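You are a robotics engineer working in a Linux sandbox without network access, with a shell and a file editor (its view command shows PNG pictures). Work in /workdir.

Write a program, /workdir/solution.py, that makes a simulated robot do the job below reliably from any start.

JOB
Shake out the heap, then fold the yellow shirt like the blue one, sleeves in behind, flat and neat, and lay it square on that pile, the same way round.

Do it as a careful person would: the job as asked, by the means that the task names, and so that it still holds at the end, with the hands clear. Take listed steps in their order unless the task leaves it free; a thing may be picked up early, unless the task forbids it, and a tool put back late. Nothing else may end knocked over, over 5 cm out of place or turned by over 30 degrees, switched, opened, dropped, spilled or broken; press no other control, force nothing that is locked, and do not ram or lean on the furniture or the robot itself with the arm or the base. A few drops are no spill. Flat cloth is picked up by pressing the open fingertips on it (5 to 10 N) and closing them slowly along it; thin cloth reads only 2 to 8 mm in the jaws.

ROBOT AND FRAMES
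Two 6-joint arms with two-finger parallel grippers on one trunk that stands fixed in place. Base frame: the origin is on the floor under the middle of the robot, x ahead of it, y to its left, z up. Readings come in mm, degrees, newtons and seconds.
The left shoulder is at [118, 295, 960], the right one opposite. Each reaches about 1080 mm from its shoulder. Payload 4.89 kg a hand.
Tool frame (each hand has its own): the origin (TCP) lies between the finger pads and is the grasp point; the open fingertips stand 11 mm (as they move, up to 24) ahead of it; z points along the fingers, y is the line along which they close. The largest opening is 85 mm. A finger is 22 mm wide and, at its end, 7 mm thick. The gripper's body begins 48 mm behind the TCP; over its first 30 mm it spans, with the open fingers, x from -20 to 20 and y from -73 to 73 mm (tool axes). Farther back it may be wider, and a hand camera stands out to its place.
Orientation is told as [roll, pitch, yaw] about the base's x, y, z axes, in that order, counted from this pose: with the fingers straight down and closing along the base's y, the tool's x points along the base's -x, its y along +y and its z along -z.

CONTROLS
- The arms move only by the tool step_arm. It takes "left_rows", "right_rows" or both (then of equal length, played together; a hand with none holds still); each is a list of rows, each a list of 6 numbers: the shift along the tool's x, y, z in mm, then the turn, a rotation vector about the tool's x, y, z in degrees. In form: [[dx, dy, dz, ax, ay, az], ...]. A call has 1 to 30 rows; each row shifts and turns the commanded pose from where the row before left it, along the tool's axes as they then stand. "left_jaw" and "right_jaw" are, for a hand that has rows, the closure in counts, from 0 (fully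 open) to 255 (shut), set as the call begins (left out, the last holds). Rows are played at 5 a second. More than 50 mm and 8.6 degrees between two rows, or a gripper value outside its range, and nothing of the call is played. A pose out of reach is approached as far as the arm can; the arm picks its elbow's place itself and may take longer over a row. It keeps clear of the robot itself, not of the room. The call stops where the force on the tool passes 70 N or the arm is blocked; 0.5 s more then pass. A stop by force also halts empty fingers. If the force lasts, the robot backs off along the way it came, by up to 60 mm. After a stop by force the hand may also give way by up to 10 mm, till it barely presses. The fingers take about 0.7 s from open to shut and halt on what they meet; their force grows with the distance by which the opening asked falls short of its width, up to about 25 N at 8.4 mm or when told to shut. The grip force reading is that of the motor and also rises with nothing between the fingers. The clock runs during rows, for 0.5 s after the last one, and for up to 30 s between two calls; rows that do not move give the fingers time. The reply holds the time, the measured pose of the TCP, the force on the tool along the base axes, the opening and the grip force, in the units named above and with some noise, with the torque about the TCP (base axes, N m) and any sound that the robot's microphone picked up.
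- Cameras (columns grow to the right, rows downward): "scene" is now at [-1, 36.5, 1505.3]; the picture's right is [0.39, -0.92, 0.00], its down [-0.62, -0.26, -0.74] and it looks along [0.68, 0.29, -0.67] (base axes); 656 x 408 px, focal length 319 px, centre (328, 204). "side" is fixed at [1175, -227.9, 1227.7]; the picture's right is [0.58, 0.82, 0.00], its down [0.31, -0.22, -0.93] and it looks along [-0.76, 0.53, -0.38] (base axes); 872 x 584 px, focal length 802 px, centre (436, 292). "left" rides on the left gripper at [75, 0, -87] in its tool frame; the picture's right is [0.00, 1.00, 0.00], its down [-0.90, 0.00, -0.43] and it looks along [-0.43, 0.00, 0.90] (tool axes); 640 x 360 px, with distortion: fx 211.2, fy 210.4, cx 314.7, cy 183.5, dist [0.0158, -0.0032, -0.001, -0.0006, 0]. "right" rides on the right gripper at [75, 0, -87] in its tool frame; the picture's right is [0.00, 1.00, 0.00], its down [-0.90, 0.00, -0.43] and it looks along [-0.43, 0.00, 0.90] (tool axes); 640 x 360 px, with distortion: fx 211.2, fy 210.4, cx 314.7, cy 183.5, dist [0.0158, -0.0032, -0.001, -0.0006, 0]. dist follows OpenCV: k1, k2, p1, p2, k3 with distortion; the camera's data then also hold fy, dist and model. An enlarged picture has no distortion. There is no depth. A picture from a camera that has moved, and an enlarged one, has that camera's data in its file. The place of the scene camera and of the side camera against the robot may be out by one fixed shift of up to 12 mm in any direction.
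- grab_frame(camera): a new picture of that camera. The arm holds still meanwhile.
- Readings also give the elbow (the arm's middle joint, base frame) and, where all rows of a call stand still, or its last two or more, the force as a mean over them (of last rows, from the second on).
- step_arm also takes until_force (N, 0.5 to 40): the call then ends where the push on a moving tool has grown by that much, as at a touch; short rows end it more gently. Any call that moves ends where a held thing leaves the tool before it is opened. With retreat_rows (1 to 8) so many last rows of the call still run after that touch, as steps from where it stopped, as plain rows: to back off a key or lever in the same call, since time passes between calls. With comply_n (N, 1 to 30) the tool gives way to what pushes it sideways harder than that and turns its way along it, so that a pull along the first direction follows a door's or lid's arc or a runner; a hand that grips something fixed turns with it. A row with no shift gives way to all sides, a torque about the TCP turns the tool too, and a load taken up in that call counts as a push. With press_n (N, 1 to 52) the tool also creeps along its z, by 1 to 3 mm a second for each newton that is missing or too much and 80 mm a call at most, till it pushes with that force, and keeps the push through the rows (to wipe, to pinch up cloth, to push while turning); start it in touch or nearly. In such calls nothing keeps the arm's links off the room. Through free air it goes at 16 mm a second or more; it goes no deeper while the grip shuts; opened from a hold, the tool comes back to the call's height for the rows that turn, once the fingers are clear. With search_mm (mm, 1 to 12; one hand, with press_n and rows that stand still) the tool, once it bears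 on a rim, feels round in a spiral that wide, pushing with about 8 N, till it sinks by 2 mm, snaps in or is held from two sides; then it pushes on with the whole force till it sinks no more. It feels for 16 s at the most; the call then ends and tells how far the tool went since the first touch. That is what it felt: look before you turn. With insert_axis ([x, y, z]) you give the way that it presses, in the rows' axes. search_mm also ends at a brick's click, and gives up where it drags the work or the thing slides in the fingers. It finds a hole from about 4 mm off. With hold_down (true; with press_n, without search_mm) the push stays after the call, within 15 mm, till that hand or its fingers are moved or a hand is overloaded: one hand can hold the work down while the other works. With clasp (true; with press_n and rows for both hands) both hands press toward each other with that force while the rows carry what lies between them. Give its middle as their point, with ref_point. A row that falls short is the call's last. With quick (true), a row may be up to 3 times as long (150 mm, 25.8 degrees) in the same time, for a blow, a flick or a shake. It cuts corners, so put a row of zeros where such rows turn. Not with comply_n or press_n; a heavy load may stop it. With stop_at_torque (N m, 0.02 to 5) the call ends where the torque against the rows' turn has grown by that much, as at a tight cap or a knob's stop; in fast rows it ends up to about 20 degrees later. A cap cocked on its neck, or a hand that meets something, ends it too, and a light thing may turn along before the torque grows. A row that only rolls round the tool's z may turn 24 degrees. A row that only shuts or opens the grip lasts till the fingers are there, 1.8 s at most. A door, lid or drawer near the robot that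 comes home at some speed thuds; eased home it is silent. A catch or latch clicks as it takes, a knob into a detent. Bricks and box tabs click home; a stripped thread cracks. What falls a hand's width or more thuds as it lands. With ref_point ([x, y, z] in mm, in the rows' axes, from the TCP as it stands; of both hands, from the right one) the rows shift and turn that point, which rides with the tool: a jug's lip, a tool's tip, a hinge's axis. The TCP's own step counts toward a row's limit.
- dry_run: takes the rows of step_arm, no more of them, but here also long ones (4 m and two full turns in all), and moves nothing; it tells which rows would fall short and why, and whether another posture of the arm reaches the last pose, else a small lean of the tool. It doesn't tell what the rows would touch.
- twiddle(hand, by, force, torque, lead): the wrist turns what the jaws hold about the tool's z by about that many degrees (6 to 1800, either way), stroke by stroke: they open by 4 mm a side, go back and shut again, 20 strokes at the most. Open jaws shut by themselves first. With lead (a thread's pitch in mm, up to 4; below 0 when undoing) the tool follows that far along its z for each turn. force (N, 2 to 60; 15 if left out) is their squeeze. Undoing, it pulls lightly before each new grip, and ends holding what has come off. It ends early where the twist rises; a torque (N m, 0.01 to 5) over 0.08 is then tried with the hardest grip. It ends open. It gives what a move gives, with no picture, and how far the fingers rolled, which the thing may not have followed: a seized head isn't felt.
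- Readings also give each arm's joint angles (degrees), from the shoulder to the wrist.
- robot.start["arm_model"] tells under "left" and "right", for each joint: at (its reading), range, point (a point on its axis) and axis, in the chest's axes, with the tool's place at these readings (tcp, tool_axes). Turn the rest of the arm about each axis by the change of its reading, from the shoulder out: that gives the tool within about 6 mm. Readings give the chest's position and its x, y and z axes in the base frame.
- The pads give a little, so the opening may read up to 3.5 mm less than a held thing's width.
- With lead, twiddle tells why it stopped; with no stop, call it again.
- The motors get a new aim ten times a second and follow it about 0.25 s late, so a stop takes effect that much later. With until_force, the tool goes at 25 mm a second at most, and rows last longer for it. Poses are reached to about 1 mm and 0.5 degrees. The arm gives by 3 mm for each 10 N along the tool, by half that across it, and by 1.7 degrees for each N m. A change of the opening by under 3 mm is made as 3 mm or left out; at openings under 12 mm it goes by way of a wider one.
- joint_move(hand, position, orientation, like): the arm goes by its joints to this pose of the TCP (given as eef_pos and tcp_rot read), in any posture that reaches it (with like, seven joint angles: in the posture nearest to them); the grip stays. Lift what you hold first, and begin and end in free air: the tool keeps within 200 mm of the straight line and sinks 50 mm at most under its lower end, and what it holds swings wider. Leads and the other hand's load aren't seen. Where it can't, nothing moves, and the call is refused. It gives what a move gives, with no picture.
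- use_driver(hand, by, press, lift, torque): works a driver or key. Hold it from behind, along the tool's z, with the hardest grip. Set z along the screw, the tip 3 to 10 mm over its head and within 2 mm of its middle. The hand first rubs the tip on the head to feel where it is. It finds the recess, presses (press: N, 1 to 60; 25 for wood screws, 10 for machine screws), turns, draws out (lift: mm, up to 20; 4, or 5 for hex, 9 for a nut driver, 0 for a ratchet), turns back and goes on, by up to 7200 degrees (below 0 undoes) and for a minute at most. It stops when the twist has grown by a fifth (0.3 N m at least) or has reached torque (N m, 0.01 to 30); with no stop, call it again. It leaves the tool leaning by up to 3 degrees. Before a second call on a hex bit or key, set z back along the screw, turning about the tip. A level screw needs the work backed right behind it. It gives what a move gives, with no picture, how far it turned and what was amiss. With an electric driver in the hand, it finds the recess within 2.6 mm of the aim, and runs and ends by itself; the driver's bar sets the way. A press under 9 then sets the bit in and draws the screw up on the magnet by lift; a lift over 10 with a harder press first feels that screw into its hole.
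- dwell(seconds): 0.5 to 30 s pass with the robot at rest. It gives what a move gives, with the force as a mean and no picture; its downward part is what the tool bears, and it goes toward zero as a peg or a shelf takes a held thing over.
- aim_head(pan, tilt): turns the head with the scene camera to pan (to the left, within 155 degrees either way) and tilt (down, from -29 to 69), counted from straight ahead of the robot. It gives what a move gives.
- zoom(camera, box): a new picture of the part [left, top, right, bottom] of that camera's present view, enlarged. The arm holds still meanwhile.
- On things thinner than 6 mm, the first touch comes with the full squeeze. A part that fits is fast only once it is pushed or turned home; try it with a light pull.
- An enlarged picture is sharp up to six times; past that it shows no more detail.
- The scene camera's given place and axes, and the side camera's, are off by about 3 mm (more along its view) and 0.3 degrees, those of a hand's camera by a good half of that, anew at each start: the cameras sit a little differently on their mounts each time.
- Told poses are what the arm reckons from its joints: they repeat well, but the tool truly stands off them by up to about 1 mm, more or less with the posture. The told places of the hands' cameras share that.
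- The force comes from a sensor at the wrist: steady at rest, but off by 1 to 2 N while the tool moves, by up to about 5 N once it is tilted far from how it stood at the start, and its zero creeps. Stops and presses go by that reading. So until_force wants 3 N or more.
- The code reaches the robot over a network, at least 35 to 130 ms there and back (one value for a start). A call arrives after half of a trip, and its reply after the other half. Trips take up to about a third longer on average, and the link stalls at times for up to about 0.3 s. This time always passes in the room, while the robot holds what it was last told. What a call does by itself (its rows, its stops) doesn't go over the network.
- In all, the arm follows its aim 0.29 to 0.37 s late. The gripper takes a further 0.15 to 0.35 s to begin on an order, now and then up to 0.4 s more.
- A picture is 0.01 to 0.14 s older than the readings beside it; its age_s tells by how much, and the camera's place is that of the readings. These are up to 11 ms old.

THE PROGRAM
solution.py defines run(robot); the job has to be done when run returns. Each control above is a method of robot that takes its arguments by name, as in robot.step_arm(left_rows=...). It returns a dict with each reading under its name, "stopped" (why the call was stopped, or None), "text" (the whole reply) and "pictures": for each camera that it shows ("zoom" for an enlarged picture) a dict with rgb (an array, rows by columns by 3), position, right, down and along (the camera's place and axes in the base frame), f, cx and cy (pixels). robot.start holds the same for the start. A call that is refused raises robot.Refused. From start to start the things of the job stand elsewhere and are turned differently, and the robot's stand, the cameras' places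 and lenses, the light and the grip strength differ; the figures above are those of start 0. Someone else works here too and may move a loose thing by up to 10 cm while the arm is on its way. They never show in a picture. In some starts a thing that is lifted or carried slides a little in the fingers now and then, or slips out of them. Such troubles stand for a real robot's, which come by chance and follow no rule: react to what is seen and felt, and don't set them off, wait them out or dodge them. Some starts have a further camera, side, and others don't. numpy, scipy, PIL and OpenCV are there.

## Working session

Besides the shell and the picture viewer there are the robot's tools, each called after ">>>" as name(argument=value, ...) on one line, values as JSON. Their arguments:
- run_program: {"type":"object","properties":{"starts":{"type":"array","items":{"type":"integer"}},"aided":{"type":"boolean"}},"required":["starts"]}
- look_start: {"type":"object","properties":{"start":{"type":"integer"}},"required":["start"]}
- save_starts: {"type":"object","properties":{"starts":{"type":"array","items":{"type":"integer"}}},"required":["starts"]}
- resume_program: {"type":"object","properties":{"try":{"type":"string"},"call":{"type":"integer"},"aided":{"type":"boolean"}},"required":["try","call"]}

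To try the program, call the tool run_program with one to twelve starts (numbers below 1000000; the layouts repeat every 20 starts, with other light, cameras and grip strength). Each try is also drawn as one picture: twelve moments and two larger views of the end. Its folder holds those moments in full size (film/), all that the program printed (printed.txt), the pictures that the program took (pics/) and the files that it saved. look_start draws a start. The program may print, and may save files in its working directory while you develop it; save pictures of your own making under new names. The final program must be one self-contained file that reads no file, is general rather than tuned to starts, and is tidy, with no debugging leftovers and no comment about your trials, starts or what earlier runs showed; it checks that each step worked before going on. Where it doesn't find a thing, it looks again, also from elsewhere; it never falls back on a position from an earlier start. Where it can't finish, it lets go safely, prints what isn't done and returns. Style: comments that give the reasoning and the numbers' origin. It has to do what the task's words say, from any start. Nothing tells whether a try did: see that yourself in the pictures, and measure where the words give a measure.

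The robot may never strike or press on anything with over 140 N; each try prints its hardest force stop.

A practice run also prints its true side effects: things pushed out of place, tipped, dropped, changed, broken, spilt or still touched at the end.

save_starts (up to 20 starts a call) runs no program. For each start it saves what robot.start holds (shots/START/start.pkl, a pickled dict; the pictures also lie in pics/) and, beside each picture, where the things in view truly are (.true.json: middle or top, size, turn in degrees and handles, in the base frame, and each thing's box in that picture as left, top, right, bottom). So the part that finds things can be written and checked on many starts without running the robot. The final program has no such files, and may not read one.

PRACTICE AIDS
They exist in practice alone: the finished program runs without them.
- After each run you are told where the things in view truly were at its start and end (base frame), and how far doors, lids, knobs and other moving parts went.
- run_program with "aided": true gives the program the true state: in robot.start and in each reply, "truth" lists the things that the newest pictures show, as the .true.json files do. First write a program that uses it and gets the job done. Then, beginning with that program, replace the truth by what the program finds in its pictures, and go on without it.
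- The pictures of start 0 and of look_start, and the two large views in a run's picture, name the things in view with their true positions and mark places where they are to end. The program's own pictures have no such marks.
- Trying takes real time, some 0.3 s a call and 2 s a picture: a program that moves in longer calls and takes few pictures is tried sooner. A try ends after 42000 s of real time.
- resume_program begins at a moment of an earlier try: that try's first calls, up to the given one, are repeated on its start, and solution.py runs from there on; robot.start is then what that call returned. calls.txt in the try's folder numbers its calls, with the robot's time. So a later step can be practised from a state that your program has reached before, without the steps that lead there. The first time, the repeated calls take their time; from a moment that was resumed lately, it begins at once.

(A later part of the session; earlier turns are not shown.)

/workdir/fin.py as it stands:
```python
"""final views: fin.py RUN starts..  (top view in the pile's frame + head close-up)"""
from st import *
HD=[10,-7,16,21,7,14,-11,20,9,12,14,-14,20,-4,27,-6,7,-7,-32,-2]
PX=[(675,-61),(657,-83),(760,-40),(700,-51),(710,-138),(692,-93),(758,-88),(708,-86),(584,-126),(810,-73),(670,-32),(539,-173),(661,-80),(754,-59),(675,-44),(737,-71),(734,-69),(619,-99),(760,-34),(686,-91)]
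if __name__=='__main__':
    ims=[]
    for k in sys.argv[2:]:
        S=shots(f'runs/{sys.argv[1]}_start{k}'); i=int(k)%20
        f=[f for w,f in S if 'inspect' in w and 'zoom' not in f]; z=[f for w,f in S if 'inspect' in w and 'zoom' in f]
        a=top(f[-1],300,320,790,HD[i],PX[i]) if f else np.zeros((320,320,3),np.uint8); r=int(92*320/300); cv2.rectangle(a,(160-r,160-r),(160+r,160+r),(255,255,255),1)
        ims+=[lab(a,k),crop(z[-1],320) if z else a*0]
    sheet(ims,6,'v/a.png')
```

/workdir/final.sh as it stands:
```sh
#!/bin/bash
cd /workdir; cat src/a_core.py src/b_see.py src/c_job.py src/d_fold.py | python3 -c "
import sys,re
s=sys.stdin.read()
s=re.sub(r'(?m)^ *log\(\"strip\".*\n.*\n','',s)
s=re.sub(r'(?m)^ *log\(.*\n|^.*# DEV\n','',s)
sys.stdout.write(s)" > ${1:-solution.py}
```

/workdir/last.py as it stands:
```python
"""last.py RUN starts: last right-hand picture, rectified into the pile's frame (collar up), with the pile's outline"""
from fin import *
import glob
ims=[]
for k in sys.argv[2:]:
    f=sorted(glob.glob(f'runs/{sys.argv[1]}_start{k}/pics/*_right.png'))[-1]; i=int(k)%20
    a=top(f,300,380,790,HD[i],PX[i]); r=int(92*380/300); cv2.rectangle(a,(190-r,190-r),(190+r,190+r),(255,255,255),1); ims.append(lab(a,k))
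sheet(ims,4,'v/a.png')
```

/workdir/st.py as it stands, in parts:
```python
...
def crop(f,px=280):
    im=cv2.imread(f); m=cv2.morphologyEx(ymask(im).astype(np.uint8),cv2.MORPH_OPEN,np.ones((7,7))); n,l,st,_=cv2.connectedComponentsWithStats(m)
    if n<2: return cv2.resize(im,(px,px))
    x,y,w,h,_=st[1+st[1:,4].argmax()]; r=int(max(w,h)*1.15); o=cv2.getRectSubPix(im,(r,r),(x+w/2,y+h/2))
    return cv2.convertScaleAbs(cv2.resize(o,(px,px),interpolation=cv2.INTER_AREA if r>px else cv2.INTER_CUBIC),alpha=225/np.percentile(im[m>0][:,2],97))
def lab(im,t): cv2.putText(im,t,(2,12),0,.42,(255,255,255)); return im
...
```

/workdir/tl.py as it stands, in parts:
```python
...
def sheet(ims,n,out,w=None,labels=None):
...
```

>>> run_program(starts=[2001,2002,2005,2006,2009,2011,2012,2013,2014,2016,2017,2019])

```text
start 2001: the program ran to its end; ended at 337 s after 191 calls; force stops 0; side effects: none; picture: runs/027_start2001/film.png
truly, at the start (base frame, mm): yellow shirt middle [694.0, 342.0, 754.0], its own corners (two of the hem, then the upper outer ends) [[681.0, 246.0, 735.0], [606.0, 428.0, 733.0], [670.0, 385.0, 738.0], [749.0, 348.0, 733.0]], the middle of its top edge [628.0, 318.0, 731.0], 20% lying open; folded blue shirt middle [657.0, -83.0, 768.0], turned -97.0 degrees; folded white shirt middle [652.0, -87.0, 743.0], turned -100.0 degrees
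truly, at the end (base frame, mm): yellow shirt middle [641.0, -72.0, 793.0], its own corners (two of the hem, then the upper outer ends) [[647.0, 6.0, 792.0], [580.0, -90.0, 786.0], [703.0, -110.0, 787.0], [723.0, -53.0, 790.0]], the middle of its top edge [746.0, -89.0, 786.0], 23% lying open; folded blue shirt middle [657.0, -83.0, 768.0], turned -97.0 degrees; china cabinet right door middle [351.0, -608.0, 1127.0], turned to 0.0 degrees (shut 0.0, open 100.0); folded white shirt middle [652.0, -87.0, 743.0], turned -100.0 degrees
truly, parts that move: china cabinet right door turns from 0 (shut) to 100 (open) degrees: 0 at the start, 0 to 0 on the way, 0 at the end
Setback: a cuff caught in the gripper.
The yellow shirt lies folded on the pile.

start 2002: the program ran to its end; ended at 486 s after 290 calls; force stops 0; side effects: none; picture: runs/027_start2002/film.png
truly, at the start (base frame, mm): yellow shirt middle [694.0, 342.0, 754.0], its own corners (two of the hem, then the upper outer ends) [[681.0, 246.0, 735.0], [606.0, 428.0, 733.0], [670.0, 385.0, 738.0], [749.0, 348.0, 733.0]], the middle of its top edge [628.0, 318.0, 731.0], 20% lying open; folded blue shirt middle [760.0, -40.0, 768.0], turned -74.0 degrees; folded white shirt middle [754.0, -33.0, 743.0], turned -77.0 degrees
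truly, at the end (base frame, mm): yellow shirt middle [735.0, -40.0, 794.0], its own corners (two of the hem, then the upper outer ends) [[703.0, -54.0, 787.0], [707.0, 9.0, 792.0], [805.0, -47.0, 789.0], [803.0, -9.0, 787.0]], the middle of its top edge [829.0, -26.0, 790.0], 22% lying open; china cabinet right door middle [351.0, -608.0, 1127.0], turned to 0.0 degrees (shut 0.0, open 100.0)
truly, parts that move: china cabinet right door turns from 0 (shut) to 100 (open) degrees: 0 at the start, 0 to 0 on the way, 0 at the end
Setback: the first side did not fold as it should.
Setback: a cuff caught in the gripper.
The yellow shirt lies folded on the pile.

start 2005: the program ran to its end; ended at 317 s after 182 calls; force stops 0; side effects: none; picture: runs/027_start2005/film.png
truly, at the start (base frame, mm): yellow shirt middle [644.0, 292.0, 754.0], its own corners (two of the hem, then the upper outer ends) [[631.0, 196.0, 735.0], [556.0, 378.0, 733.0], [620.0, 335.0, 738.0], [699.0, 298.0, 733.0]], the middle of its top edge [578.0, 268.0, 731.0], 20% lying open; folded blue shirt middle [692.0, -93.0, 768.0], turned -76.0 degrees; folded white shirt middle [685.0, -86.0, 743.0], turned -78.0 degrees
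truly, at the end (base frame, mm): yellow shirt middle [662.0, -90.0, 795.0], its own corners (two of the hem, then the upper outer ends) [[617.0, -23.0, 797.0], [618.0, -127.0, 796.0], [728.0, -96.0, 787.0], [728.0, -52.0, 788.0]], the middle of its top edge [760.0, -58.0, 788.0], 22% lying open; folded blue shirt middle [692.0, -93.0, 768.0], turned -76.0 degrees; folded white shirt middle [685.0, -86.0, 743.0], turned -78.0 degrees
The yellow shirt lies folded on the pile.

start 2006: the program ran to its end; ended at 229 s after 145 calls; force stops 0; side effects: none; picture: runs/027_start2006/film.png
truly, at the start (base frame, mm): yellow shirt middle [706.0, 348.0, 754.0], its own corners (two of the hem, then the upper outer ends) [[719.0, 444.0, 735.0], [794.0, 262.0, 733.0], [731.0, 305.0, 738.0], [651.0, 342.0, 733.0]], the middle of its top edge [772.0, 372.0, 731.0], 20% lying open; folded blue shirt middle [758.0, -87.0, 768.0], turned -101.0 degrees; folded white shirt middle [752.0, -91.0, 743.0], turned -104.0 degrees
truly, at the end (base frame, mm): yellow shirt middle [734.0, -70.0, 794.0], its own corners (two of the hem, then the upper outer ends) [[712.0, 7.0, 792.0], [700.0, -7.0, 789.0], [796.0, -114.0, 786.0], [812.0, -67.0, 786.0]], the middle of its top edge [842.0, -98.0, 783.0], 23% lying open; china cabinet right door middle [351.0, -608.0, 1127.0], turned to 0.0 degrees (shut 0.0, open 100.0)
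truly, parts that move: china cabinet right door turns from 0 (shut) to 100 (open) degrees: 0 at the start, 0 to 0 on the way, 0 at the end
The yellow shirt lies folded on the pile.

start 2009: the program ran to its end; ended at 258 s after 148 calls; force stops 0; side effects: none; picture: runs/027_start2009/film.png
truly, at the start (base frame, mm): yellow shirt middle [751.0, 361.0, 753.0], its own corners (two of the hem, then the upper outer ends) [[838.0, 400.0, 732.0], [841.0, 331.0, 733.0], [752.0, 287.0, 743.0], [688.0, 394.0, 735.0]], the middle of its top edge [729.0, 306.0, 732.0], 20% lying open
truly, at the end (base frame, mm): yellow shirt middle [785.0, -63.0, 795.0], its own corners (two of the hem, then the upper outer ends) [[743.0, 1.0, 794.0], [743.0, -64.0, 803.0], [869.0, -82.0, 787.0], [860.0, -18.0, 788.0]], the middle of its top edge [892.0, -64.0, 783.0], 23% lying open; china cabinet right door middle [401.0, -608.0, 1127.0], turned to 0.0 degrees (shut 0.0, open 100.0)
truly, parts that move: china cabinet right door turns from 0 (shut) to 100 (open) degrees: 0 at the start, 0 to 0 on the way, 0 at the end
The yellow shirt lies folded on the pile.

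start 2011: the program ran to its end; ended at 465 s after 281 calls; force stops 0; side effects: none; picture: runs/027_start2011/film.png
truly, at the start (base frame, mm): yellow shirt middle [814.0, -187.0, 754.0], its own corners (two of the hem, then the upper outer ends) [[716.0, -180.0, 735.0], [894.0, -94.0, 733.0], [855.0, -160.0, 739.0], [822.0, -241.0, 733.0]], the middle of its top edge [786.0, -123.0, 731.0], 20% lying open; china cabinet left door middle [675.0, -708.0, 1127.0], turned to 0.0 degrees (shut 0.0, open 100.0); folded blue shirt middle [539.0, -173.0, 768.0], turned -104.0 degrees; folded white shirt middle [531.0, -177.0, 743.0], turned -107.0 degrees; coffee cup middle [546.0, -783.0, 825.0], turned -177.0 degrees; china cabinet right door middle [251.0, -708.0, 1127.0], turned to 0.0 degrees (shut 0.0, open 100.0)
truly, at the end (base frame, mm): yellow shirt middle [511.0, -157.0, 795.0], its own corners (two of the hem, then the upper outer ends) [[499.0, -84.0, 795.0], [495.0, -107.0, 792.0], [565.0, -204.0, 786.0], [590.0, -153.0, 786.0]], the middle of its top edge [608.0, -175.0, 789.0], 22% lying open; folded blue shirt middle [539.0, -173.0, 768.0], turned -104.0 degrees; folded white shirt middle [531.0, -177.0, 743.0], turned -107.0 degrees
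truly, parts that move: china cabinet left door turns from 0 (shut) to 100 (open) degrees: 0 at the start, 0 to 0 on the way, 0 at the end; china cabinet right door turns from 0 (shut) to 100 (open) degrees: 0 at the start, 0 to 0 on the way, 0 at the end
Setback: the shirt does not match the pile's edges.
The yellow shirt lies folded on the pile.

start 2012: the program ran to its end; ended at 239 s after 142 calls; force stops 0; side effects: none; picture: runs/027_start2012/film.png
truly, at the start (base frame, mm): yellow shirt middle [651.0, 311.0, 753.0], its own corners (two of the hem, then the upper outer ends) [[738.0, 350.0, 732.0], [741.0, 281.0, 733.0], [652.0, 237.0, 743.0], [588.0, 344.0, 735.0]], the middle of its top edge [629.0, 256.0, 732.0], 20% lying open; folded blue shirt middle [661.0, -80.0, 768.0], turned -70.0 degrees; folded white shirt middle [655.0, -75.0, 743.0], turned -73.0 degrees
truly, at the end (base frame, mm): yellow shirt middle [640.0, -86.0, 795.0], its own corners (two of the hem, then the upper outer ends) [[588.0, -46.0, 796.0], [589.0, -31.0, 796.0], [707.0, -91.0, 795.0], [711.0, -27.0, 787.0]], the middle of its top edge [754.0, -74.0, 787.0], 23% lying open; folded blue shirt middle [661.0, -80.0, 768.0], turned -70.0 degrees; folded white shirt middle [655.0, -75.0, 743.0], turned -73.0 degrees
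The yellow shirt lies folded on the pile.

start 2013: the program ran to its end; ended at 236 s after 145 calls; force stops 0; side effects: none; picture: runs/027_start2013/film.png
truly, at the start (base frame, mm): yellow shirt middle [699.0, 329.0, 753.0], its own corners (two of the hem, then the upper outer ends) [[612.0, 290.0, 732.0], [610.0, 359.0, 733.0], [698.0, 403.0, 743.0], [762.0, 296.0, 735.0]], the middle of its top edge [721.0, 384.0, 732.0], 20% lying open; folded blue shirt middle [754.0, -60.0, 768.0], turned -94.0 degrees; folded white shirt middle [750.0, -64.0, 743.0], turned -97.0 degrees
truly, at the end (base frame, mm): yellow shirt middle [721.0, -50.0, 795.0], its own corners (two of the hem, then the upper outer ends) [[700.0, 14.0, 797.0], [690.0, -11.0, 798.0], [779.0, -76.0, 789.0], [801.0, -34.0, 787.0]], the middle of its top edge [830.0, -63.0, 783.0], 22% lying open; china cabinet right door middle [351.0, -608.0, 1127.0], turned to 0.0 degrees (shut 0.0, open 100.0)
truly, parts that move: china cabinet right door turns from 0 (shut) to 100 (open) degrees: 0 at the start, 0 to 0 on the way, 0 at the end
The yellow shirt lies folded on the pile.

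start 2014: the program ran to its end; ended at 351 s after 216 calls; force stops 0; side effects: none; picture: runs/027_start2014/film.png
truly, at the start (base frame, mm): yellow shirt middle [694.0, 342.0, 754.0], its own corners (two of the hem, then the upper outer ends) [[681.0, 246.0, 735.0], [606.0, 428.0, 733.0], [670.0, 385.0, 738.0], [749.0, 348.0, 733.0]], the middle of its top edge [628.0, 318.0, 731.0], 20% lying open; folded blue shirt middle [675.0, -44.0, 768.0], turned -63.0 degrees; folded white shirt middle [670.0, -42.0, 743.0], turned -66.0 degrees
truly, at the end (base frame, mm): yellow shirt middle [647.0, -46.0, 794.0], its own corners (two of the hem, then the upper outer ends) [[601.0, -19.0, 798.0], [616.0, -19.0, 797.0], [720.0, -40.0, 786.0], [687.0, 30.0, 790.0]], the middle of its top edge [747.0, -5.0, 787.0], 24% lying open; china cabinet right door middle [351.0, -608.0, 1127.0], turned to 0.0 degrees (shut 0.0, open 100.0); folded blue shirt middle [675.0, -44.0, 768.0], turned -63.0 degrees; folded white shirt middle [670.0, -42.0, 743.0], turned -66.0 degrees
truly, parts that move: china cabinet right door turns from 0 (shut) to 100 (open) degrees: 0 at the start, 0 to 0 on the way, 0 at the end
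Setback: the first side did not fold as it should.
The yellow shirt lies folded on the pile.

start 2016: the program ran to its end; ended at 231 s after 147 calls; force stops 0; side effects: none; picture: runs/027_start2016/film.png
truly, at the start (base frame, mm): yellow shirt middle [701.0, 361.0, 753.0], its own corners (two of the hem, then the upper outer ends) [[788.0, 400.0, 732.0], [791.0, 331.0, 733.0], [702.0, 287.0, 743.0], [638.0, 394.0, 735.0]], the middle of its top edge [679.0, 306.0, 732.0], 20% lying open; folded blue shirt middle [734.0, -69.0, 768.0], turned -83.0 degrees; folded white shirt middle [727.0, -69.0, 743.0], turned -85.0 degrees
truly, at the end (base frame, mm): yellow shirt middle [700.0, -58.0, 796.0], its own corners (two of the hem, then the upper outer ends) [[683.0, -24.0, 798.0], [647.0, -72.0, 792.0], [775.0, -73.0, 787.0], [770.0, -22.0, 788.0]], the middle of its top edge [817.0, -38.0, 783.0], 24% lying open; china cabinet right door middle [351.0, -608.0, 1127.0], turned to 0.0 degrees (shut 0.0, open 100.0); folded blue shirt middle [734.0, -69.0, 768.0], turned -83.0 degrees
truly, parts that move: china cabinet right door turns from 0 (shut) to 100 (open) degrees: 0 at the start, 0 to 0 on the way, 0 at the end
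The yellow shirt lies folded on the pile.

start 2017: the program ran to its end; ended at 263 s after 158 calls; force stops 0; side effects: none; picture: runs/027_start2017/film.png
truly, at the start (base frame, mm): yellow shirt middle [651.0, 311.0, 753.0], its own corners (two of the hem, then the upper outer ends) [[738.0, 350.0, 732.0], [741.0, 281.0, 733.0], [652.0, 237.0, 743.0], [588.0, 344.0, 735.0]], the middle of its top edge [629.0, 256.0, 732.0], 20% lying open; folded blue shirt middle [619.0, -99.0, 768.0], turned -97.0 degrees; folded white shirt middle [614.0, -103.0, 743.0], turned -99.0 degrees
truly, at the end (base frame, mm): yellow shirt middle [603.0, -84.0, 794.0], its own corners (two of the hem, then the upper outer ends) [[574.0, -2.0, 800.0], [569.0, -48.0, 793.0], [658.0, -136.0, 792.0], [689.0, -85.0, 788.0]], the middle of its top edge [705.0, -107.0, 788.0], 22% lying open; folded blue shirt middle [619.0, -99.0, 768.0], turned -97.0 degrees; folded white shirt middle [614.0, -103.0, 743.0], turned -99.0 degrees
The yellow shirt lies folded on the pile.

start 2019: the program ran to its end; ended at 234 s after 141 calls; force stops 0; side effects: none; picture: runs/027_start2019/film.png
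truly, at the start (base frame, mm): yellow shirt middle [694.0, 342.0, 754.0], its own corners (two of the hem, then the upper outer ends) [[681.0, 246.0, 735.0], [606.0, 428.0, 733.0], [670.0, 385.0, 738.0], [749.0, 348.0, 733.0]], the middle of its top edge [628.0, 318.0, 731.0], 20% lying open; folded blue shirt middle [686.0, -91.0, 768.0], turned -92.0 degrees; folded white shirt middle [683.0, -95.0, 743.0], turned -94.0 degrees
truly, at the end (base frame, mm): yellow shirt middle [668.0, -84.0, 794.0], its own corners (two of the hem, then the upper outer ends) [[648.0, -21.0, 791.0], [630.0, -40.0, 795.0], [740.0, -119.0, 786.0], [747.0, -65.0, 786.0]], the middle of its top edge [780.0, -88.0, 780.0], 24% lying open; china cabinet right door middle [351.0, -608.0, 1127.0], turned to 0.0 degrees (shut 0.0, open 100.0); folded blue shirt middle [686.0, -91.0, 768.0], turned -92.0 degrees; folded white shirt middle [683.0, -95.0, 743.0], turned -94.0 degrees
truly, parts that move: china cabinet right door turns from 0 (shut) to 100 (open) degrees: 0 at the start, 0 to 0 on the way, 0 at the end
The yellow shirt lies folded on the pile.
```

```bash
cd /workdir; export OMP_NUM_THREADS=1; ./final.sh; S="2001 2002 2005 2006 2009 2011 2012 2013 2014 2016 2017 2019"; python3 meas.py 027 $S; python3 last.py 027 $S; for s in $S; do echo == $s; grep -E "^(misplaced|final|second|out |Setback|solution.Setback|neck)" runs/027_start$s/log.txt | cut -c1-200; done
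```

```text
2001    -92     89    -94     88    -92     96   -100     91     -1      4     -1     -2     91      5     90      0    292
2002    -92     82    -90     87    -94     88    -91     89      1      0     -1     -3     91      9     80      0    244
2005    -96     75    -93     88    -98     85    -97     91     -1      3      2     -6     94     -8     97      0    188
2006    -94     86    -96     85    -96     91    -97     86     -1     -0     -0     -2     92      3     87      0     40
2009    -96     85    -99     86    -98     91   -100     89     -2     -1     -3      1     91      7     86    116    344
2011    -97     73    -91     89    -97     80    -98     93      0      5      2     -3     92      6     85      0    356
2012    -91     88    -85     97    -92     94    -92     99     -2      7     -0     -2     89     -1     95      0    252
2013   -103     74    -90     91   -105     81    -91     92     -2      1     -1     -5     94      2     88      0     48
2014    -96     84    -98     91    -96     90   -105     93     -1      5     -0     10     83      9     89      0    148
2016   -101     84   -100     93   -102     90   -105     97     -1      4      5     -1     95    -11    107      4     92
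2017    -88     86    -95     89    -89     98    -97     93     -3     -0     -5    -10     99      2     92      0     96
2019    -90     89    -90     92    -93     96    -94     95     -3      5     -3     -7     95      2     91      0     24
       near    far   left  right   amin   amax   rmin   rmax   rotN   rotL   rotR  print   pr-R collar   co-R crease    crC
mean  -94.5   82.9  -93.2   89.7  -96.0   90.1  -97.2   92.3   -1.4    2.7   -0.4   -2.4   92.3    2.1   90.4   10.0  177.0
sd      4.3    5.4    4.2    3.2    4.2    5.5    4.6    3.4    1.1    2.6    2.5    4.7    3.9    5.9    6.6   32.0  114.3
== 2001
neck [334.77, 22.69] -10.17 0.55 [9.0, 0.4, -5.3] 105652.0
second [709.8, 60.6, 729.8] 90.0 41.49 275.49 4.0
out 11.18 328.78
misplaced -11.29 2.19 -4.01 136.38
misplaced 1.1 -0.06 -0.21 136.38
final [[-88.7, 91.6], [-94.4, 88.3]] [[-90.0, 98.9], [-101.7, 89.8]] 180.92 176.79 0 1136 [-45.16, -2.25]
== 2002
neck [312.61, -27.59] -12.78 7.23 [-3.8, -1.7, -7.7] 100548.0
neck [320.59, 46.85] -14.55 0.97 [6.5, 0.0, -2.3] 106348.0
second [706.4, 89.4, 729.7] 90.0 22.4 262.4 28.0
neck [329.68, 23.97] -12.16 1.12 [7.3, 2.4, -1.4] 104436.0
second [704.4, 97.5, 729.7] 90.0 40.4 282.4 8.0
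out 16.38 236.1
out 6.03 338.97
misplaced 2.74 4.14 -4.71 133.62
misplaced -0.19 1.2 1.92 133.62
final [[-93.6, 81.5], [-90.7, 87.4]] [[-95.8, 89.3], [-92.8, 88.7]] 178.44 176.03 0 1123 [-47.72, -1.82]
== 2005
neck [345.1, 8.13] -5.02 1.24 [7.6, -0.2, 82.1] 113828.0
neck [332.3, 27.27] -7.66 0.76 [7.0, 1.9, -2.7] 104568.0
second [715.9, 57.5, 730.0] 90.6 40.19 283.46 4.39
out 10.0 15.0
misplaced -4.12 6.55 -3.63 135.22
misplaced 0.41 0.08 0.98 135.22
final [[-94.7, 78.4], [-96.0, 86.6]] [[-96.1, 88.1], [-100.1, 89.6]] 182.73 178.53 0 1173 [-57.86, -7.36]
== 2006
neck [344.11, 8.79] -4.8 0.49 [6.3, 0.3, -4.5] 112988.0
second [712.2, 71.0, 730.0] 89.47 35.22 278.29 5.43
out 6.0 336.0
misplaced 12.02 4.25 3.12 137.08
misplaced 0.1 -2.42 -0.9 137.08
final [[-96.9, 82.8], [-93.8, 87.9]] [[-97.9, 88.6], [-95.1, 89.3]] 180.44 176.86 0 1155 [-52.06, -2.74]
== 2009
neck [329.11, 13.7] -5.34 0.86 [7.1, 1.1, -2.0] 110272.0
second [735.7, 49.5, 730.1] 90.0 26.18 274.18 2.0
out 7.09 78.8
misplaced 8.04 5.36 2.83 133.72
misplaced -2.6 -3.17 -0.13 133.72
final [[-96.5, 84.8], [-101.8, 84.1]] [[-97.9, 91.7], [-102.7, 86.6]] 180.42 177.68 0 1039 [-42.67, -7.34]
== 2011
neck [321.74, -17.91] -3.3 0.94 [5.1, 0.5, -2.7] 96028.0
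second [707.3, 6.7, 730.6] 90.0 52.46 274.46 8.0
out 14.0 192.0
misplaced 12.51 -0.69 -2.85 126.87
misplaced -5.76 1.9 1.48 126.87
final [[-102.9, 63.4], [-86.1, 93.1]] [[-104.8, 75.7], [-92.7, 99.4]] 181.66 177.45 0 1173 [-67.44, 1.64]
neck [326.46, 21.09] -9.1 0.94 [8.1, 0.0, -2.9] 99472.0
second [711.2, -5.7, 730.6] 90.0 28.55 264.55 0.0
out 2.91 135.41
misplaced 1.62 2.79 3.8 131.37
misplaced 0.15 -0.9 1.47 131.37
final [[-97.4, 74.7], [-91.7, 91.2]] [[-98.8, 80.3], [-99.4, 95.9]] 181.62 177.17 0 1158 [-55.42, 0.77]
== 2012
neck [341.83, 1.58] -6.59 2.46 [17.4, -1.1, -3.6] 103492.0
second [707.6, 96.5, 729.8] 90.0 37.6 281.6 18.0
out 10.67 332.36
misplaced 3.25 6.62 -0.19 130.61
final [[-90.7, 88.9], [-86.6, 96.1]] [[-91.7, 95.0], [-94.2, 97.6]] 180.42 176.01 0 1090 [-52.12, 10.57]
== 2013
neck [347.7, 20.59] -11.06 1.02 [7.9, -0.3, -3.8] 113700.0
second [706.7, 95.5, 730.0] 89.1 39.34 283.4 12.44
out 6.01 13.01
misplaced 16.84 1.0 2.31 136.96
misplaced -4.42 -0.31 -1.11 136.96
final [[-101.0, 76.6], [-90.5, 89.7]] [[-102.3, 83.9], [-92.7, 91.2]] 180.87 178.22 0 1176 [-58.76, -2.29]
== 2014
neck [332.15, 11.09] -8.88 0.98 [9.1, -1.3, -3.7] 113780.0
second [710.3, 142.5, 729.7] 90.0 5.1 263.1 28.0
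neck [337.76, 14.62] -6.82 0.84 [7.1, -1.5, -4.6] 113456.0
second [710.3, 141.0, 729.7] 90.0 33.1 269.1 2.0
out 11.32 325.65
misplaced 6.04 10.42 2.02 140.94
misplaced -3.55 -3.89 -1.21 140.94
final [[-95.0, 84.7], [-99.3, 89.1]] [[-95.8, 91.6], [-107.8, 89.9]] 180.72 177.43 0 1088 [-55.81, 8.33]
== 2016
neck [331.1, -8.53] -2.87 1.31 [5.8, 0.5, -3.0] 110664.0
second [718.9, 86.0, 729.4] 91.53 16.0 273.06 21.72
out 6.87 100.6
misplaced 10.35 7.46 5.96 130.16
misplaced -2.09 -2.35 -3.12 130.16
final [[-99.9, 85.1], [-103.0, 90.8]] [[-101.0, 92.8], [-107.3, 95.7]] 182.61 179.98 0 1198 [-53.89, -1.99]
== 2017
neck [335.84, 6.49] -5.79 1.39 [6.1, 0.5, -2.8] 111152.0
second [708.5, 57.7, 729.6] 90.0 48.33 282.33 0.0
out 11.41 336.3
misplaced 6.4 -2.43 -2.22 133.82
final [[-87.1, 86.8], [-93.3, 90.5]] [[-88.9, 97.6], [-95.5, 94.6]] 180.32 176.91 0 1120 [-39.06, -6.56]
== 2019
neck [349.76, 7.13] -8.84 0.56 [6.0, 1.3, -2.9] 117628.0
second [708.2, 60.2, 729.9] 89.25 34.81 277.41 2.04
out 10.53 12.76
misplaced 3.89 1.86 0.22 133.18
final [[-86.5, 92.9], [-92.2, 90.2]] [[-90.1, 99.8], [-97.3, 93.0]] 179.85 175.92 0 1136 [-41.46, -5.69]
```

View /workdir/v/a.png

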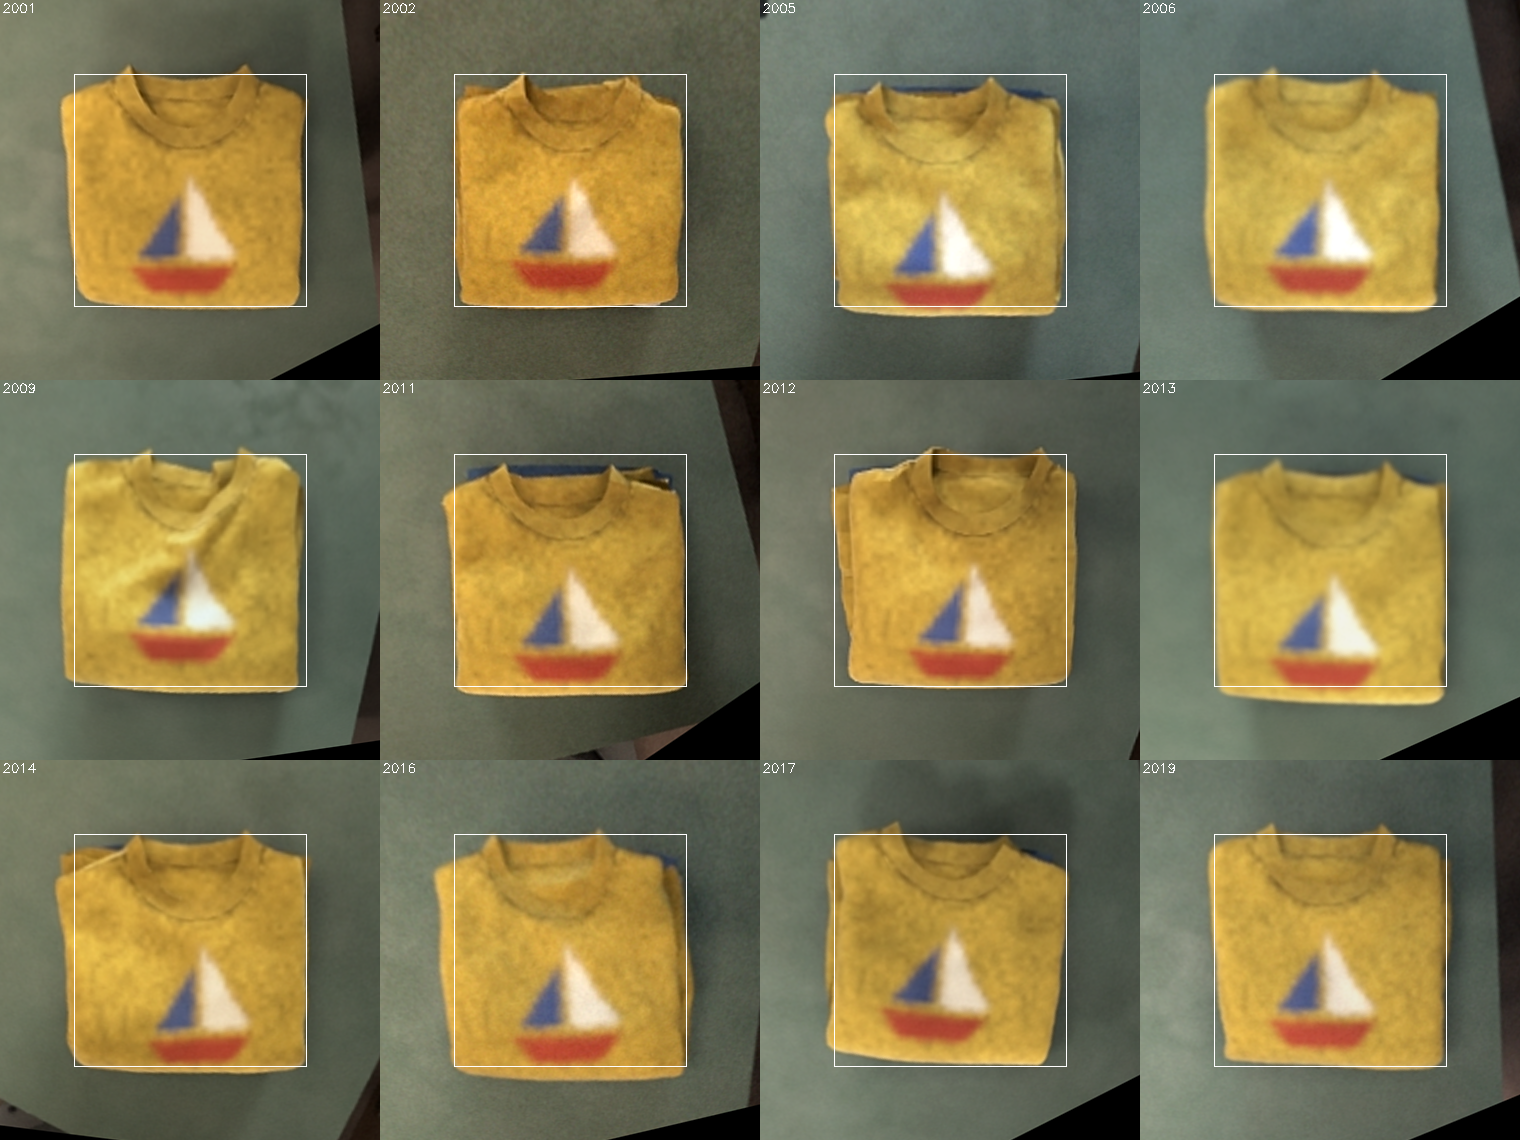

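```bash
cd /workdir; export OMP_NUM_THREADS=1; grep -nE "^(#|packet|clamp|misplaced)" runs/027_start2009/log.txt | tail -52 | cut -c1-290; ls runs/027_start2009/pics | grep png | tail -22; cat stg.py pics.py
```

```text
119:#102 attempt>fold_and_stack>fold_in_half>carry step 10 {} t=179.0 real=2628 | l [698, 306, 761] [-42, 0, 0] F[0.0, -1.1, 3.0] w4.0 | r [552, 299, 759] [-31, -26, 15] F[-0.6, -1.7, -0.3] w3.6 
120:#103 attempt>fold_and_stack>fold_in_half>let_go>grip step 2 {'left_jaw': 165, 'right_jaw': 165} t=180.6 real=2663 | l [698, 307, 761] [-42, 0, 0] F[0.7, -1.1, 3.9] w30.2 | r [553, 299, 761] [-31, -26, 15] F[-0.2, -0.8, 1.2] w29.9 
121:#104 attempt>fold_and_stack>fold_in_half>let_go step 6 {} t=182.5 real=2698 | l [696, 373, 820] [-42, 0, 0] F[0.1, -0.6, 0.4] w29.9 | r [548, 360, 819] [-15, -35, 9] F[-0.1, -1.4, -2.3] w29.5 
122:#105 attempt>fold_and_stack>lift_packet>bring_to_edge>measure_packet>look_at>look_down>go step 6 {'quick': True, 'left_jaw': 0} t=184.6 real=2715 | l [695, 218, 1066] [0, 10, 0] F[-0.5, 0.3, -0.4] w85.3 | r [542, -230, 1103] [0, 0, 30] F[0.7, 0.5, -0.1] w29.5 
123:#106 attempt>fold_and_stack>lift_packet>bring_to_edge>measure_packet>look_at>look_down grab  {'camera': 'left'} t=None real=2715 
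124:#107 attempt>fold_and_stack>lift_packet>bring_to_edge>measure_packet>look_at zoom  {'camera': 'scene'} t=None real=2716 
125:#108 attempt>fold_and_stack>lift_packet>bring_to_edge>measure_packet>look_at>follow_pile>glance_at_pile>view_of_pile zoom  {'camera': 'scene'} t=None real=2716 
127:packet [646.4, 204.0, 730.1] 94.27 179.05 126.44 [183.1, 182.8, 180.3] 32752.0
128:#109 attempt>fold_and_stack>lift_packet>bring_to_edge>slide>go step 5 {'quick': True, 'left_jaw': 105, 'right_jaw': 105} t=186.7 real=2717 | l [700, 289, 815] [0, 12, 4] F[-0.5, 0.1, -0.5] w50.4 | r [578, 280, 815] [0, -18, 4] F[0.1, -0.8, -0.8] w49.7 
129:#110 attempt>fold_and_stack>lift_packet>bring_to_edge>slide step 4 {} t=188.2 real=2744 | l [702, 288, 765] [-1, 12, 4] F[-1.6, -0.9, 10.6] w51.1 | r [579, 280, 762] [0, -18, 4] F[0.4, -1.1, 2.3] w50.0 
130:#111 attempt>fold_and_stack>lift_packet>bring_to_edge>slide step 4 {'press_n': 6} t=189.6 real=2788 | l [702, 288, 766] [0, 12, 4] F[-1.9, -0.3, 6.7] w50.8 | r [579, 280, 762] [0, -18, 4] F[-0.3, -1.3, 4.4] w50.0 
131:#112 attempt>fold_and_stack>lift_packet>bring_to_edge>slide step 15 {} t=193.9 real=2932 | l [568, 161, 765] [0, 12, 93] F[1.1, 0.4, 6.3] w50.0 | r [574, 41, 760] [0, -12, 93] F[1.5, 3.1, 6.1] w50.0 
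132:#113 attempt>fold_and_stack>lift_packet>bring_to_edge>slide step 2 {} t=195.0 real=2956 | l [568, 160, 817] [0, 12, 94] F[-0.4, -0.3, -0.6] w49.7 | r [574, 40, 813] [0, -12, 93] F[1.3, 0.3, -0.2] w49.7 
133:#114 attempt>fold_and_stack>lift_packet>bring_to_edge>measure_packet>look_at>look_down>go step 5 {'quick': True, 'left_jaw': 0} t=197.5 real=2978 | l [624, 100, 1066] [0, 9, 0] F[-0.1, -0.1, -0.3] w85.3 | r [541, -230, 1102] [0, 0, 30] F[0.7, 0.3, 0.2] w49.7 
134:#115 attempt>fold_and_stack>lift_packet>bring_to_edge>measure_packet>look_at>look_down grab  {'camera': 'left'} t=None real=2978 
135:#116 attempt>fold_and_stack>lift_packet>bring_to_edge>measure_packet>look_at zoom  {'camera': 'scene'} t=None real=2979 
136:#117 attempt>fold_and_stack>lift_packet>bring_to_edge>measure_packet>look_at>follow_pile>glance_at_pile>view_of_pile zoom  {'camera': 'scene'} t=None real=2980 
138:packet [650.7, 102.1, 730.1] 178.58 182.39 130.72 [153.8, 147.3, 154.8] 27800.0
139:#118 attempt>fold_and_stack>lift_packet>find_pile>look_down>go step 6 {'quick': True, 'right_jaw': 0} t=200.5 real=2982 | l [539, 717, 1106] [0, 0, 0] F[0.1, -0.6, -0.2] w85.3 | r [825, -68, 1034] [0, 0, 20] F[0.3, 0.1, -0.4] w85.3 
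140:#119 attempt>fold_and_stack>lift_packet>find_pile>look_down grab  {'camera': 'right'} t=None real=2982 
141:#120 attempt>fold_and_stack>lift_packet>find_pile>glance_at_pile>view_of_pile zoom  {'camera': 'scene'} t=None real=2983 
142:clamp 50 15 0 104.63 144.39
143:#121 attempt>fold_and_stack>lift_packet>clamp>go step 8 {'quick': True, 'left_jaw': 0, 'right_jaw': 0} t=204.1 real=2986 | l [609, 180, 844] [-51, 10, 78] F[1.7, -1.2, 0.6] w85.3 | r [608, 28, 844] [-51, -10, 102] F[1.5, -2.0, -1.1] w85.3 
144:#122 attempt>fold_and_stack>lift_packet>clamp step 4 {} t=205.6 real=2987 | l [484, 180, 794] [-51, 10, 78] F[1.5, -1.4, 0.2] w85.3 | r [483, 28, 794] [-51, -10, 102] F[1.4, -1.9, -1.6] w85.3 
145:#123 attempt>fold_and_stack>lift_packet>clamp step 6 {} t=207.5 real=3002 | l [528, 180, 732] [-51, 10, 78] F[1.4, -1.1, 0.5] w85.3 | r [527, 28, 731] [-51, -10, 102] F[0.6, -2.0, -1.0] w85.3 
146:#124 attempt>fold_and_stack>lift_packet>clamp step 4 {} t=208.9 real=3031 | l [534, 180, 778] [-51, 10, 78] F[1.7, -1.3, 0.2] w85.3 | r [534, 28, 777] [-51, -10, 102] F[1.0, -1.8, -0.9] w85.3 
147:#125 attempt>fold_and_stack>lift_packet>clamp step 3 {'left_jaw': 87, 'right_jaw': 87} t=210.8 real=3066 | l [520, 182, 772] [-51, 10, 78] F[1.4, -0.8, 0.2] w56.5 | r [519, 26, 772] [-51, -10, 102] F[1.4, -2.1, -0.9] w56.5 
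148:#126 attempt>fold_and_stack>lift_packet>clamp step 3 {'left_jaw': 171, 'right_jaw': 171} t=216.9 real=3193 | l [509, 183, 763] [-51, 10, 78] F[1.1, -1.5, 0.6] w28.4 | r [509, 25, 762] [-51, -10, 102] F[1.1, -1.9, -0.4] w28.4 
149:#127 attempt>fold_and_stack>lift_packet>clamp step 4 {'left_jaw': 255, 'right_jaw': 255} t=219.3 real=3259 | l [507, 183, 756] [-51, 10, 78] F[1.3, -1.4, 2.0] w7.9 | r [506, 25, 755] [-51, -10, 102] F[1.5, -1.5, -0.4] w7.6 
150:#128 attempt>fold_and_stack>lift_packet>carry step 12 {} t=222.4 real=3356 | l [652, 217, 997] [-6, 15, 89] F[0.1, -1.5, -0.3] w7.6 | r [651, 51, 996] [-5, -15, 91] F[0.8, 0.8, -1.2] w7.6 
151:#129 attempt>fold_and_stack>lift_packet zoom  {'camera': 'scene'} t=None real=3359 
152:#130 attempt>fold_and_stack>lay_on_pile>follow_pile>glance_at_pile>view_of_pile zoom  {'camera': 'scene'} t=None real=3361 
154:#131 attempt>fold_and_stack>lay_on_pile>carry step 10 {} t=226.1 real=3446 | l [690, -15, 978] [0, 15, 102] F[-0.3, -1.4, -0.3] w7.6 | r [724, -178, 977] [0, -15, 102] F[0.8, 1.6, -0.1] w7.6 
155:#132 attempt>fold_and_stack>lay_on_pile>carry step 15 {} t=229.8 real=3535 | l [848, 25, 820] [34, 28, 120] F[-0.6, -1.3, 1.1] w7.6 | r [874, -147, 825] [0, -15, 102] F[0.0, 1.3, 0.8] w7.6 
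156:#133 attempt>fold_and_stack>lay_on_pile>view_of_pile zoom  {'camera': 'scene'} t=None real=3537 
157:misplaced 8.04 5.36 2.83 133.72
158:#134 attempt>fold_and_stack>lay_on_pile>carry step 16 {} t=233.8 real=3627 | l [684, -5, 977] [0, 15, 99] F[-0.5, -1.3, -0.4] w7.6 | r [710, -170, 977] [0, -15, 99] F[0.9, 1.0, -0.2] w7.2 
159:#135 attempt>fold_and_stack>lay_on_pile>carry step 11 {} t=236.7 real=3678 | l [844, 26, 821] [34, 28, 117] F[-0.8, -1.8, 1.0] w7.6 | r [868, -152, 822] [18, -32, 90] F[1.9, 2.4, 2.6] w7.2 
160:#136 attempt>fold_and_stack>lay_on_pile>view_of_pile zoom  {'camera': 'scene'} t=None real=3679 
161:misplaced -2.6 -3.17 -0.13 133.72
162:#137 attempt>fold_and_stack>lay_on_pile>grip step 2 {'left_jaw': 147, 'right_jaw': 147} t=238.4 real=3704 | l [844, 28, 820] [34, 28, 117] F[-0.3, -0.4, 0.3] w36.4 | r [868, -152, 822] [18, -32, 90] F[2.4, 1.1, 1.9] w36.4 
163:#138 attempt>fold_and_stack>lay_on_pile step 8 {} t=241.6 real=3732 | l [912, 33, 882] [0, 21, 99] F[0.3, -1.1, 0.5] w36.4 | r [932, -135, 882] [-16, -14, 103] F[1.3, -0.3, -0.4] w36.4 
164:#139 attempt>fold_and_stack>pat_flat>go step 2 {'quick': True, 'left_jaw': 165, 'right_jaw': 165} t=243.6 real=3733 | l [742, -13, 862] [0, 12, 102] F[-0.1, -0.6, 0.5] w30.2 | r [765, -126, 862] [0, -12, 102] F[0.9, -0.2, 0.1] w30.2 
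165:#140 attempt>fold_and_stack>pat_flat step 3 {} t=244.8 real=3750 | l [743, -12, 820] [0, 12, 102] F[-0.3, -0.5, 9.2] w31.0 | r [764, -126, 818] [0, -12, 102] F[1.4, 0.8, 4.5] w30.2 
166:#141 attempt>fold_and_stack>pat_flat step 6 {} t=246.7 real=3784 | l [750, -48, 820] [0, 12, 102] F[0.0, -1.0, 7.9] w31.0 | r [772, -161, 816] [0, -12, 102] F[0.8, -0.1, 1.4] w30.2 
167:#142 attempt>fold_and_stack>pat_flat step 6 {} t=248.6 real=3814 | l [780, -42, 820] [0, 12, 102] F[0.8, -1.4, 6.9] w30.2 | r [801, -155, 816] [0, -12, 102] F[0.6, 0.5, 1.9] w30.2 
168:#143 attempt>fold_and_stack>pat_flat step 6 {} t=250.4 real=3846 | l [772, -7, 820] [0, 12, 102] F[0.0, -0.5, 10.3] w31.0 | r [794, -120, 817] [0, -12, 102] F[0.3, 0.4, 4.1] w30.2 
169:#144 attempt>fold_and_stack>pat_flat step 2 {} t=252.3 real=3867 | l [771, -7, 862] [0, 12, 102] F[-0.5, -0.4, -0.3] w30.2 | r [794, -120, 861] [0, -12, 102] F[1.0, 0.6, -0.1] w30.2 
170:#145 attempt>fold_and_stack>inspect>look_down>go step 7 {'quick': True, 'right_jaw': 0} t=255.3 real=3869 | l [540, 720, 1103] [0, 0, 0] F[-0.2, 0.0, 0.0] w30.2 | r [803, -80, 1049] [0, -5, 20] F[0.3, 0.2, -0.1] w85.3 
171:#146 attempt>fold_and_stack>inspect>look_down grab  {'camera': 'right'} t=None real=3870 
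172:#147 attempt>fold_and_stack>inspect>go step 3 {'quick': True} t=257.6 real=3871 | l [540, 720, 1103] [0, 0, 0] F[-0.1, -0.5, -0.3] w30.2 | r [540, -230, 1105] [0, 0, 30] F[1.1, -0.3, -0.2] w85.3 
173:#148 attempt>fold_and_stack>inspect zoom  {'camera': 'scene'} t=None real=3872 
097_zoom.png
103_left.png
104_zoom.png
105_zoom.png
115_left.png
116_zoom.png
117_zoom.png
123_right.png
129_left.png
130_zoom.png
131_zoom.png
139_left.png
140_zoom.png
141_zoom.png
143_right.png
144_zoom.png
155_zoom.png
156_zoom.png
160_zoom.png
163_zoom.png
174_right.png
177_zoom.png
"""stg.py RUN k:n,n,n ... rectified hand pictures"""
from fin import *
ims=[]
for spec in sys.argv[3:]:
    k,ns=spec.split(':')
    for n in ns.split(','):
        f=glob.glob(f'runs/{sys.argv[1]}_start{k}/pics/{int(n):03d}_*.png')[0]
        ims.append(lab(crop(f,300) if 'zoom' in f else top(f,500,300,735),f'{k} {n}'))
sheet(ims,int(sys.argv[2]),'v/a.png')
"""pics.py RUN start first last [cols] : sheet of the program's pictures"""
import cv2,glob,numpy as np,sys
ims=[]
for spec in sys.argv[2:]:
    k,a,b=spec.split(':')
    for f in sorted(glob.glob(f'runs/{sys.argv[1]}_start{k}/pics/*.png')):
        if int(a)<=int(f.split('/')[-1][:3])<=int(b):
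            im=cv2.imread(f); s=min(400/im.shape[1],250/im.shape[0]); im=cv2.resize(im,None,fx=s,fy=s,interpolation=cv2.INTER_AREA); o=np.zeros((250,400,3),np.uint8); o[:im.shape[0],:im.shape[1]]=im
            cv2.putText(o,k+' '+f.split('/')[-1][:-4],(5,16),0,.5,(0,255,255),1); ims.append(o)
while len(ims)%4: ims.append(ims[0]*0)
cv2.imwrite('v/a.png',np.vstack([np.hstack(ims[i:i+4]) for i in range(0,len(ims),4)]))
```

```bash
cd /workdir; export OMP_NUM_THREADS=1; python3 - <<'E'
from fin import *
ims=[]
for n in (139,155,160,163,174,177):
    f=glob.glob(f'runs/027_start2009/pics/{n}_*.png')[0]
    im=cv2.imread(f); h,w=im.shape[:2]
    if 'zoom' in f: ims.append(lab(crop(f,500),str(n)))
    else: ims.append(lab(cv2.resize(im[:,140:500],(500,500)),str(n)))
sheet(ims,3,'v/a.png')
E
for s in 2001 2002 2005 2006 2009 2011 2012 2013 2014 2016 2017 2019; do grep -B2 "^misplaced" runs/027_start$s/log.txt | grep carry | tail -1 | sed 's/.*real=[0-9]*//' | sed "s/^/$s/"; done
```

```text
2001 | l [729, -5, 823] [30, 13, 93] F[-1.7, -1.1, 0.5] w6.8 | r [718, -166, 822] [31, -13, 78] F[0.7, -0.3, 0.0] w6.5 
2002 | l [785, 56, 820] [31, 13, 117] F[-1.0, -0.2, 0.0] w7.9 | r [834, -104, 817] [21, -43, 94] F[0.3, 0.1, 1.7] w5.3 
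2005 | l [726, 4, 822] [31, 13, 115] F[-1.4, -2.3, 0.5] w7.7 | r [771, -144, 821] [31, -13, 99] F[0.2, -0.3, 0.0] w5.9 
2006 | l [824, -4, 817] [21, 43, 90] F[-2.9, -4.1, 4.9] w8.1 | r [788, -170, 821] [31, -13, 67] F[-0.5, 3.6, 0.5] w7.0 
2009 | l [844, 26, 821] [34, 28, 117] F[-0.8, -1.8, 1.0] w7.6 | r [868, -152, 822] [18, -32, 90] F[1.9, 2.4, 2.6] w7.2 
2011 | l [616, -113, 819] [31, 13, 79] F[-1.1, -1.0, 2.4] w6.4 | r [569, -262, 818] [31, -13, 64] F[0.5, 0.8, 0.2] w5.8 
2012 | l [688, 13, 823] [31, 13, 117] F[-1.3, -3.6, -1.6] w6.0 | r [742, -140, 823] [31, -13, 102] F[-2.6, -1.9, -0.4] w7.2 
2013 | l [800, 16, 824] [15, 14, 87] F[-0.3, 0.5, 0.1] w7.6 | r [785, -144, 823] [31, -13, 75] F[-1.2, -0.7, 0.0] w6.5 
2014 | l [688, 63, 823] [31, 13, 122] F[-0.9, 1.4, -1.2] w6.1 | r [758, -98, 818] [35, -28, 96] F[-2.5, 1.4, 1.1] w6.7 
2016 | l [778, 22, 820] [32, 18, 101] F[-0.8, -1.7, 1.6] w3.6 | r [780, -147, 823] [30, -13, 83] F[-0.7, 2.4, 0.9] w3.6 
2017 | l [687, -22, 822] [31, 13, 90] F[-0.9, -0.1, -1.7] w7.1 | r [666, -184, 822] [31, -13, 75] F[0.5, -1.3, 0.4] w4.4 
2019 | l [746, -13, 822] [31, 13, 96] F[-1.2, -0.8, -0.6] w7.6 | r [736, -177, 821] [31, -13, 80] F[-0.8, -0.7, -1.6] w6.5 
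```

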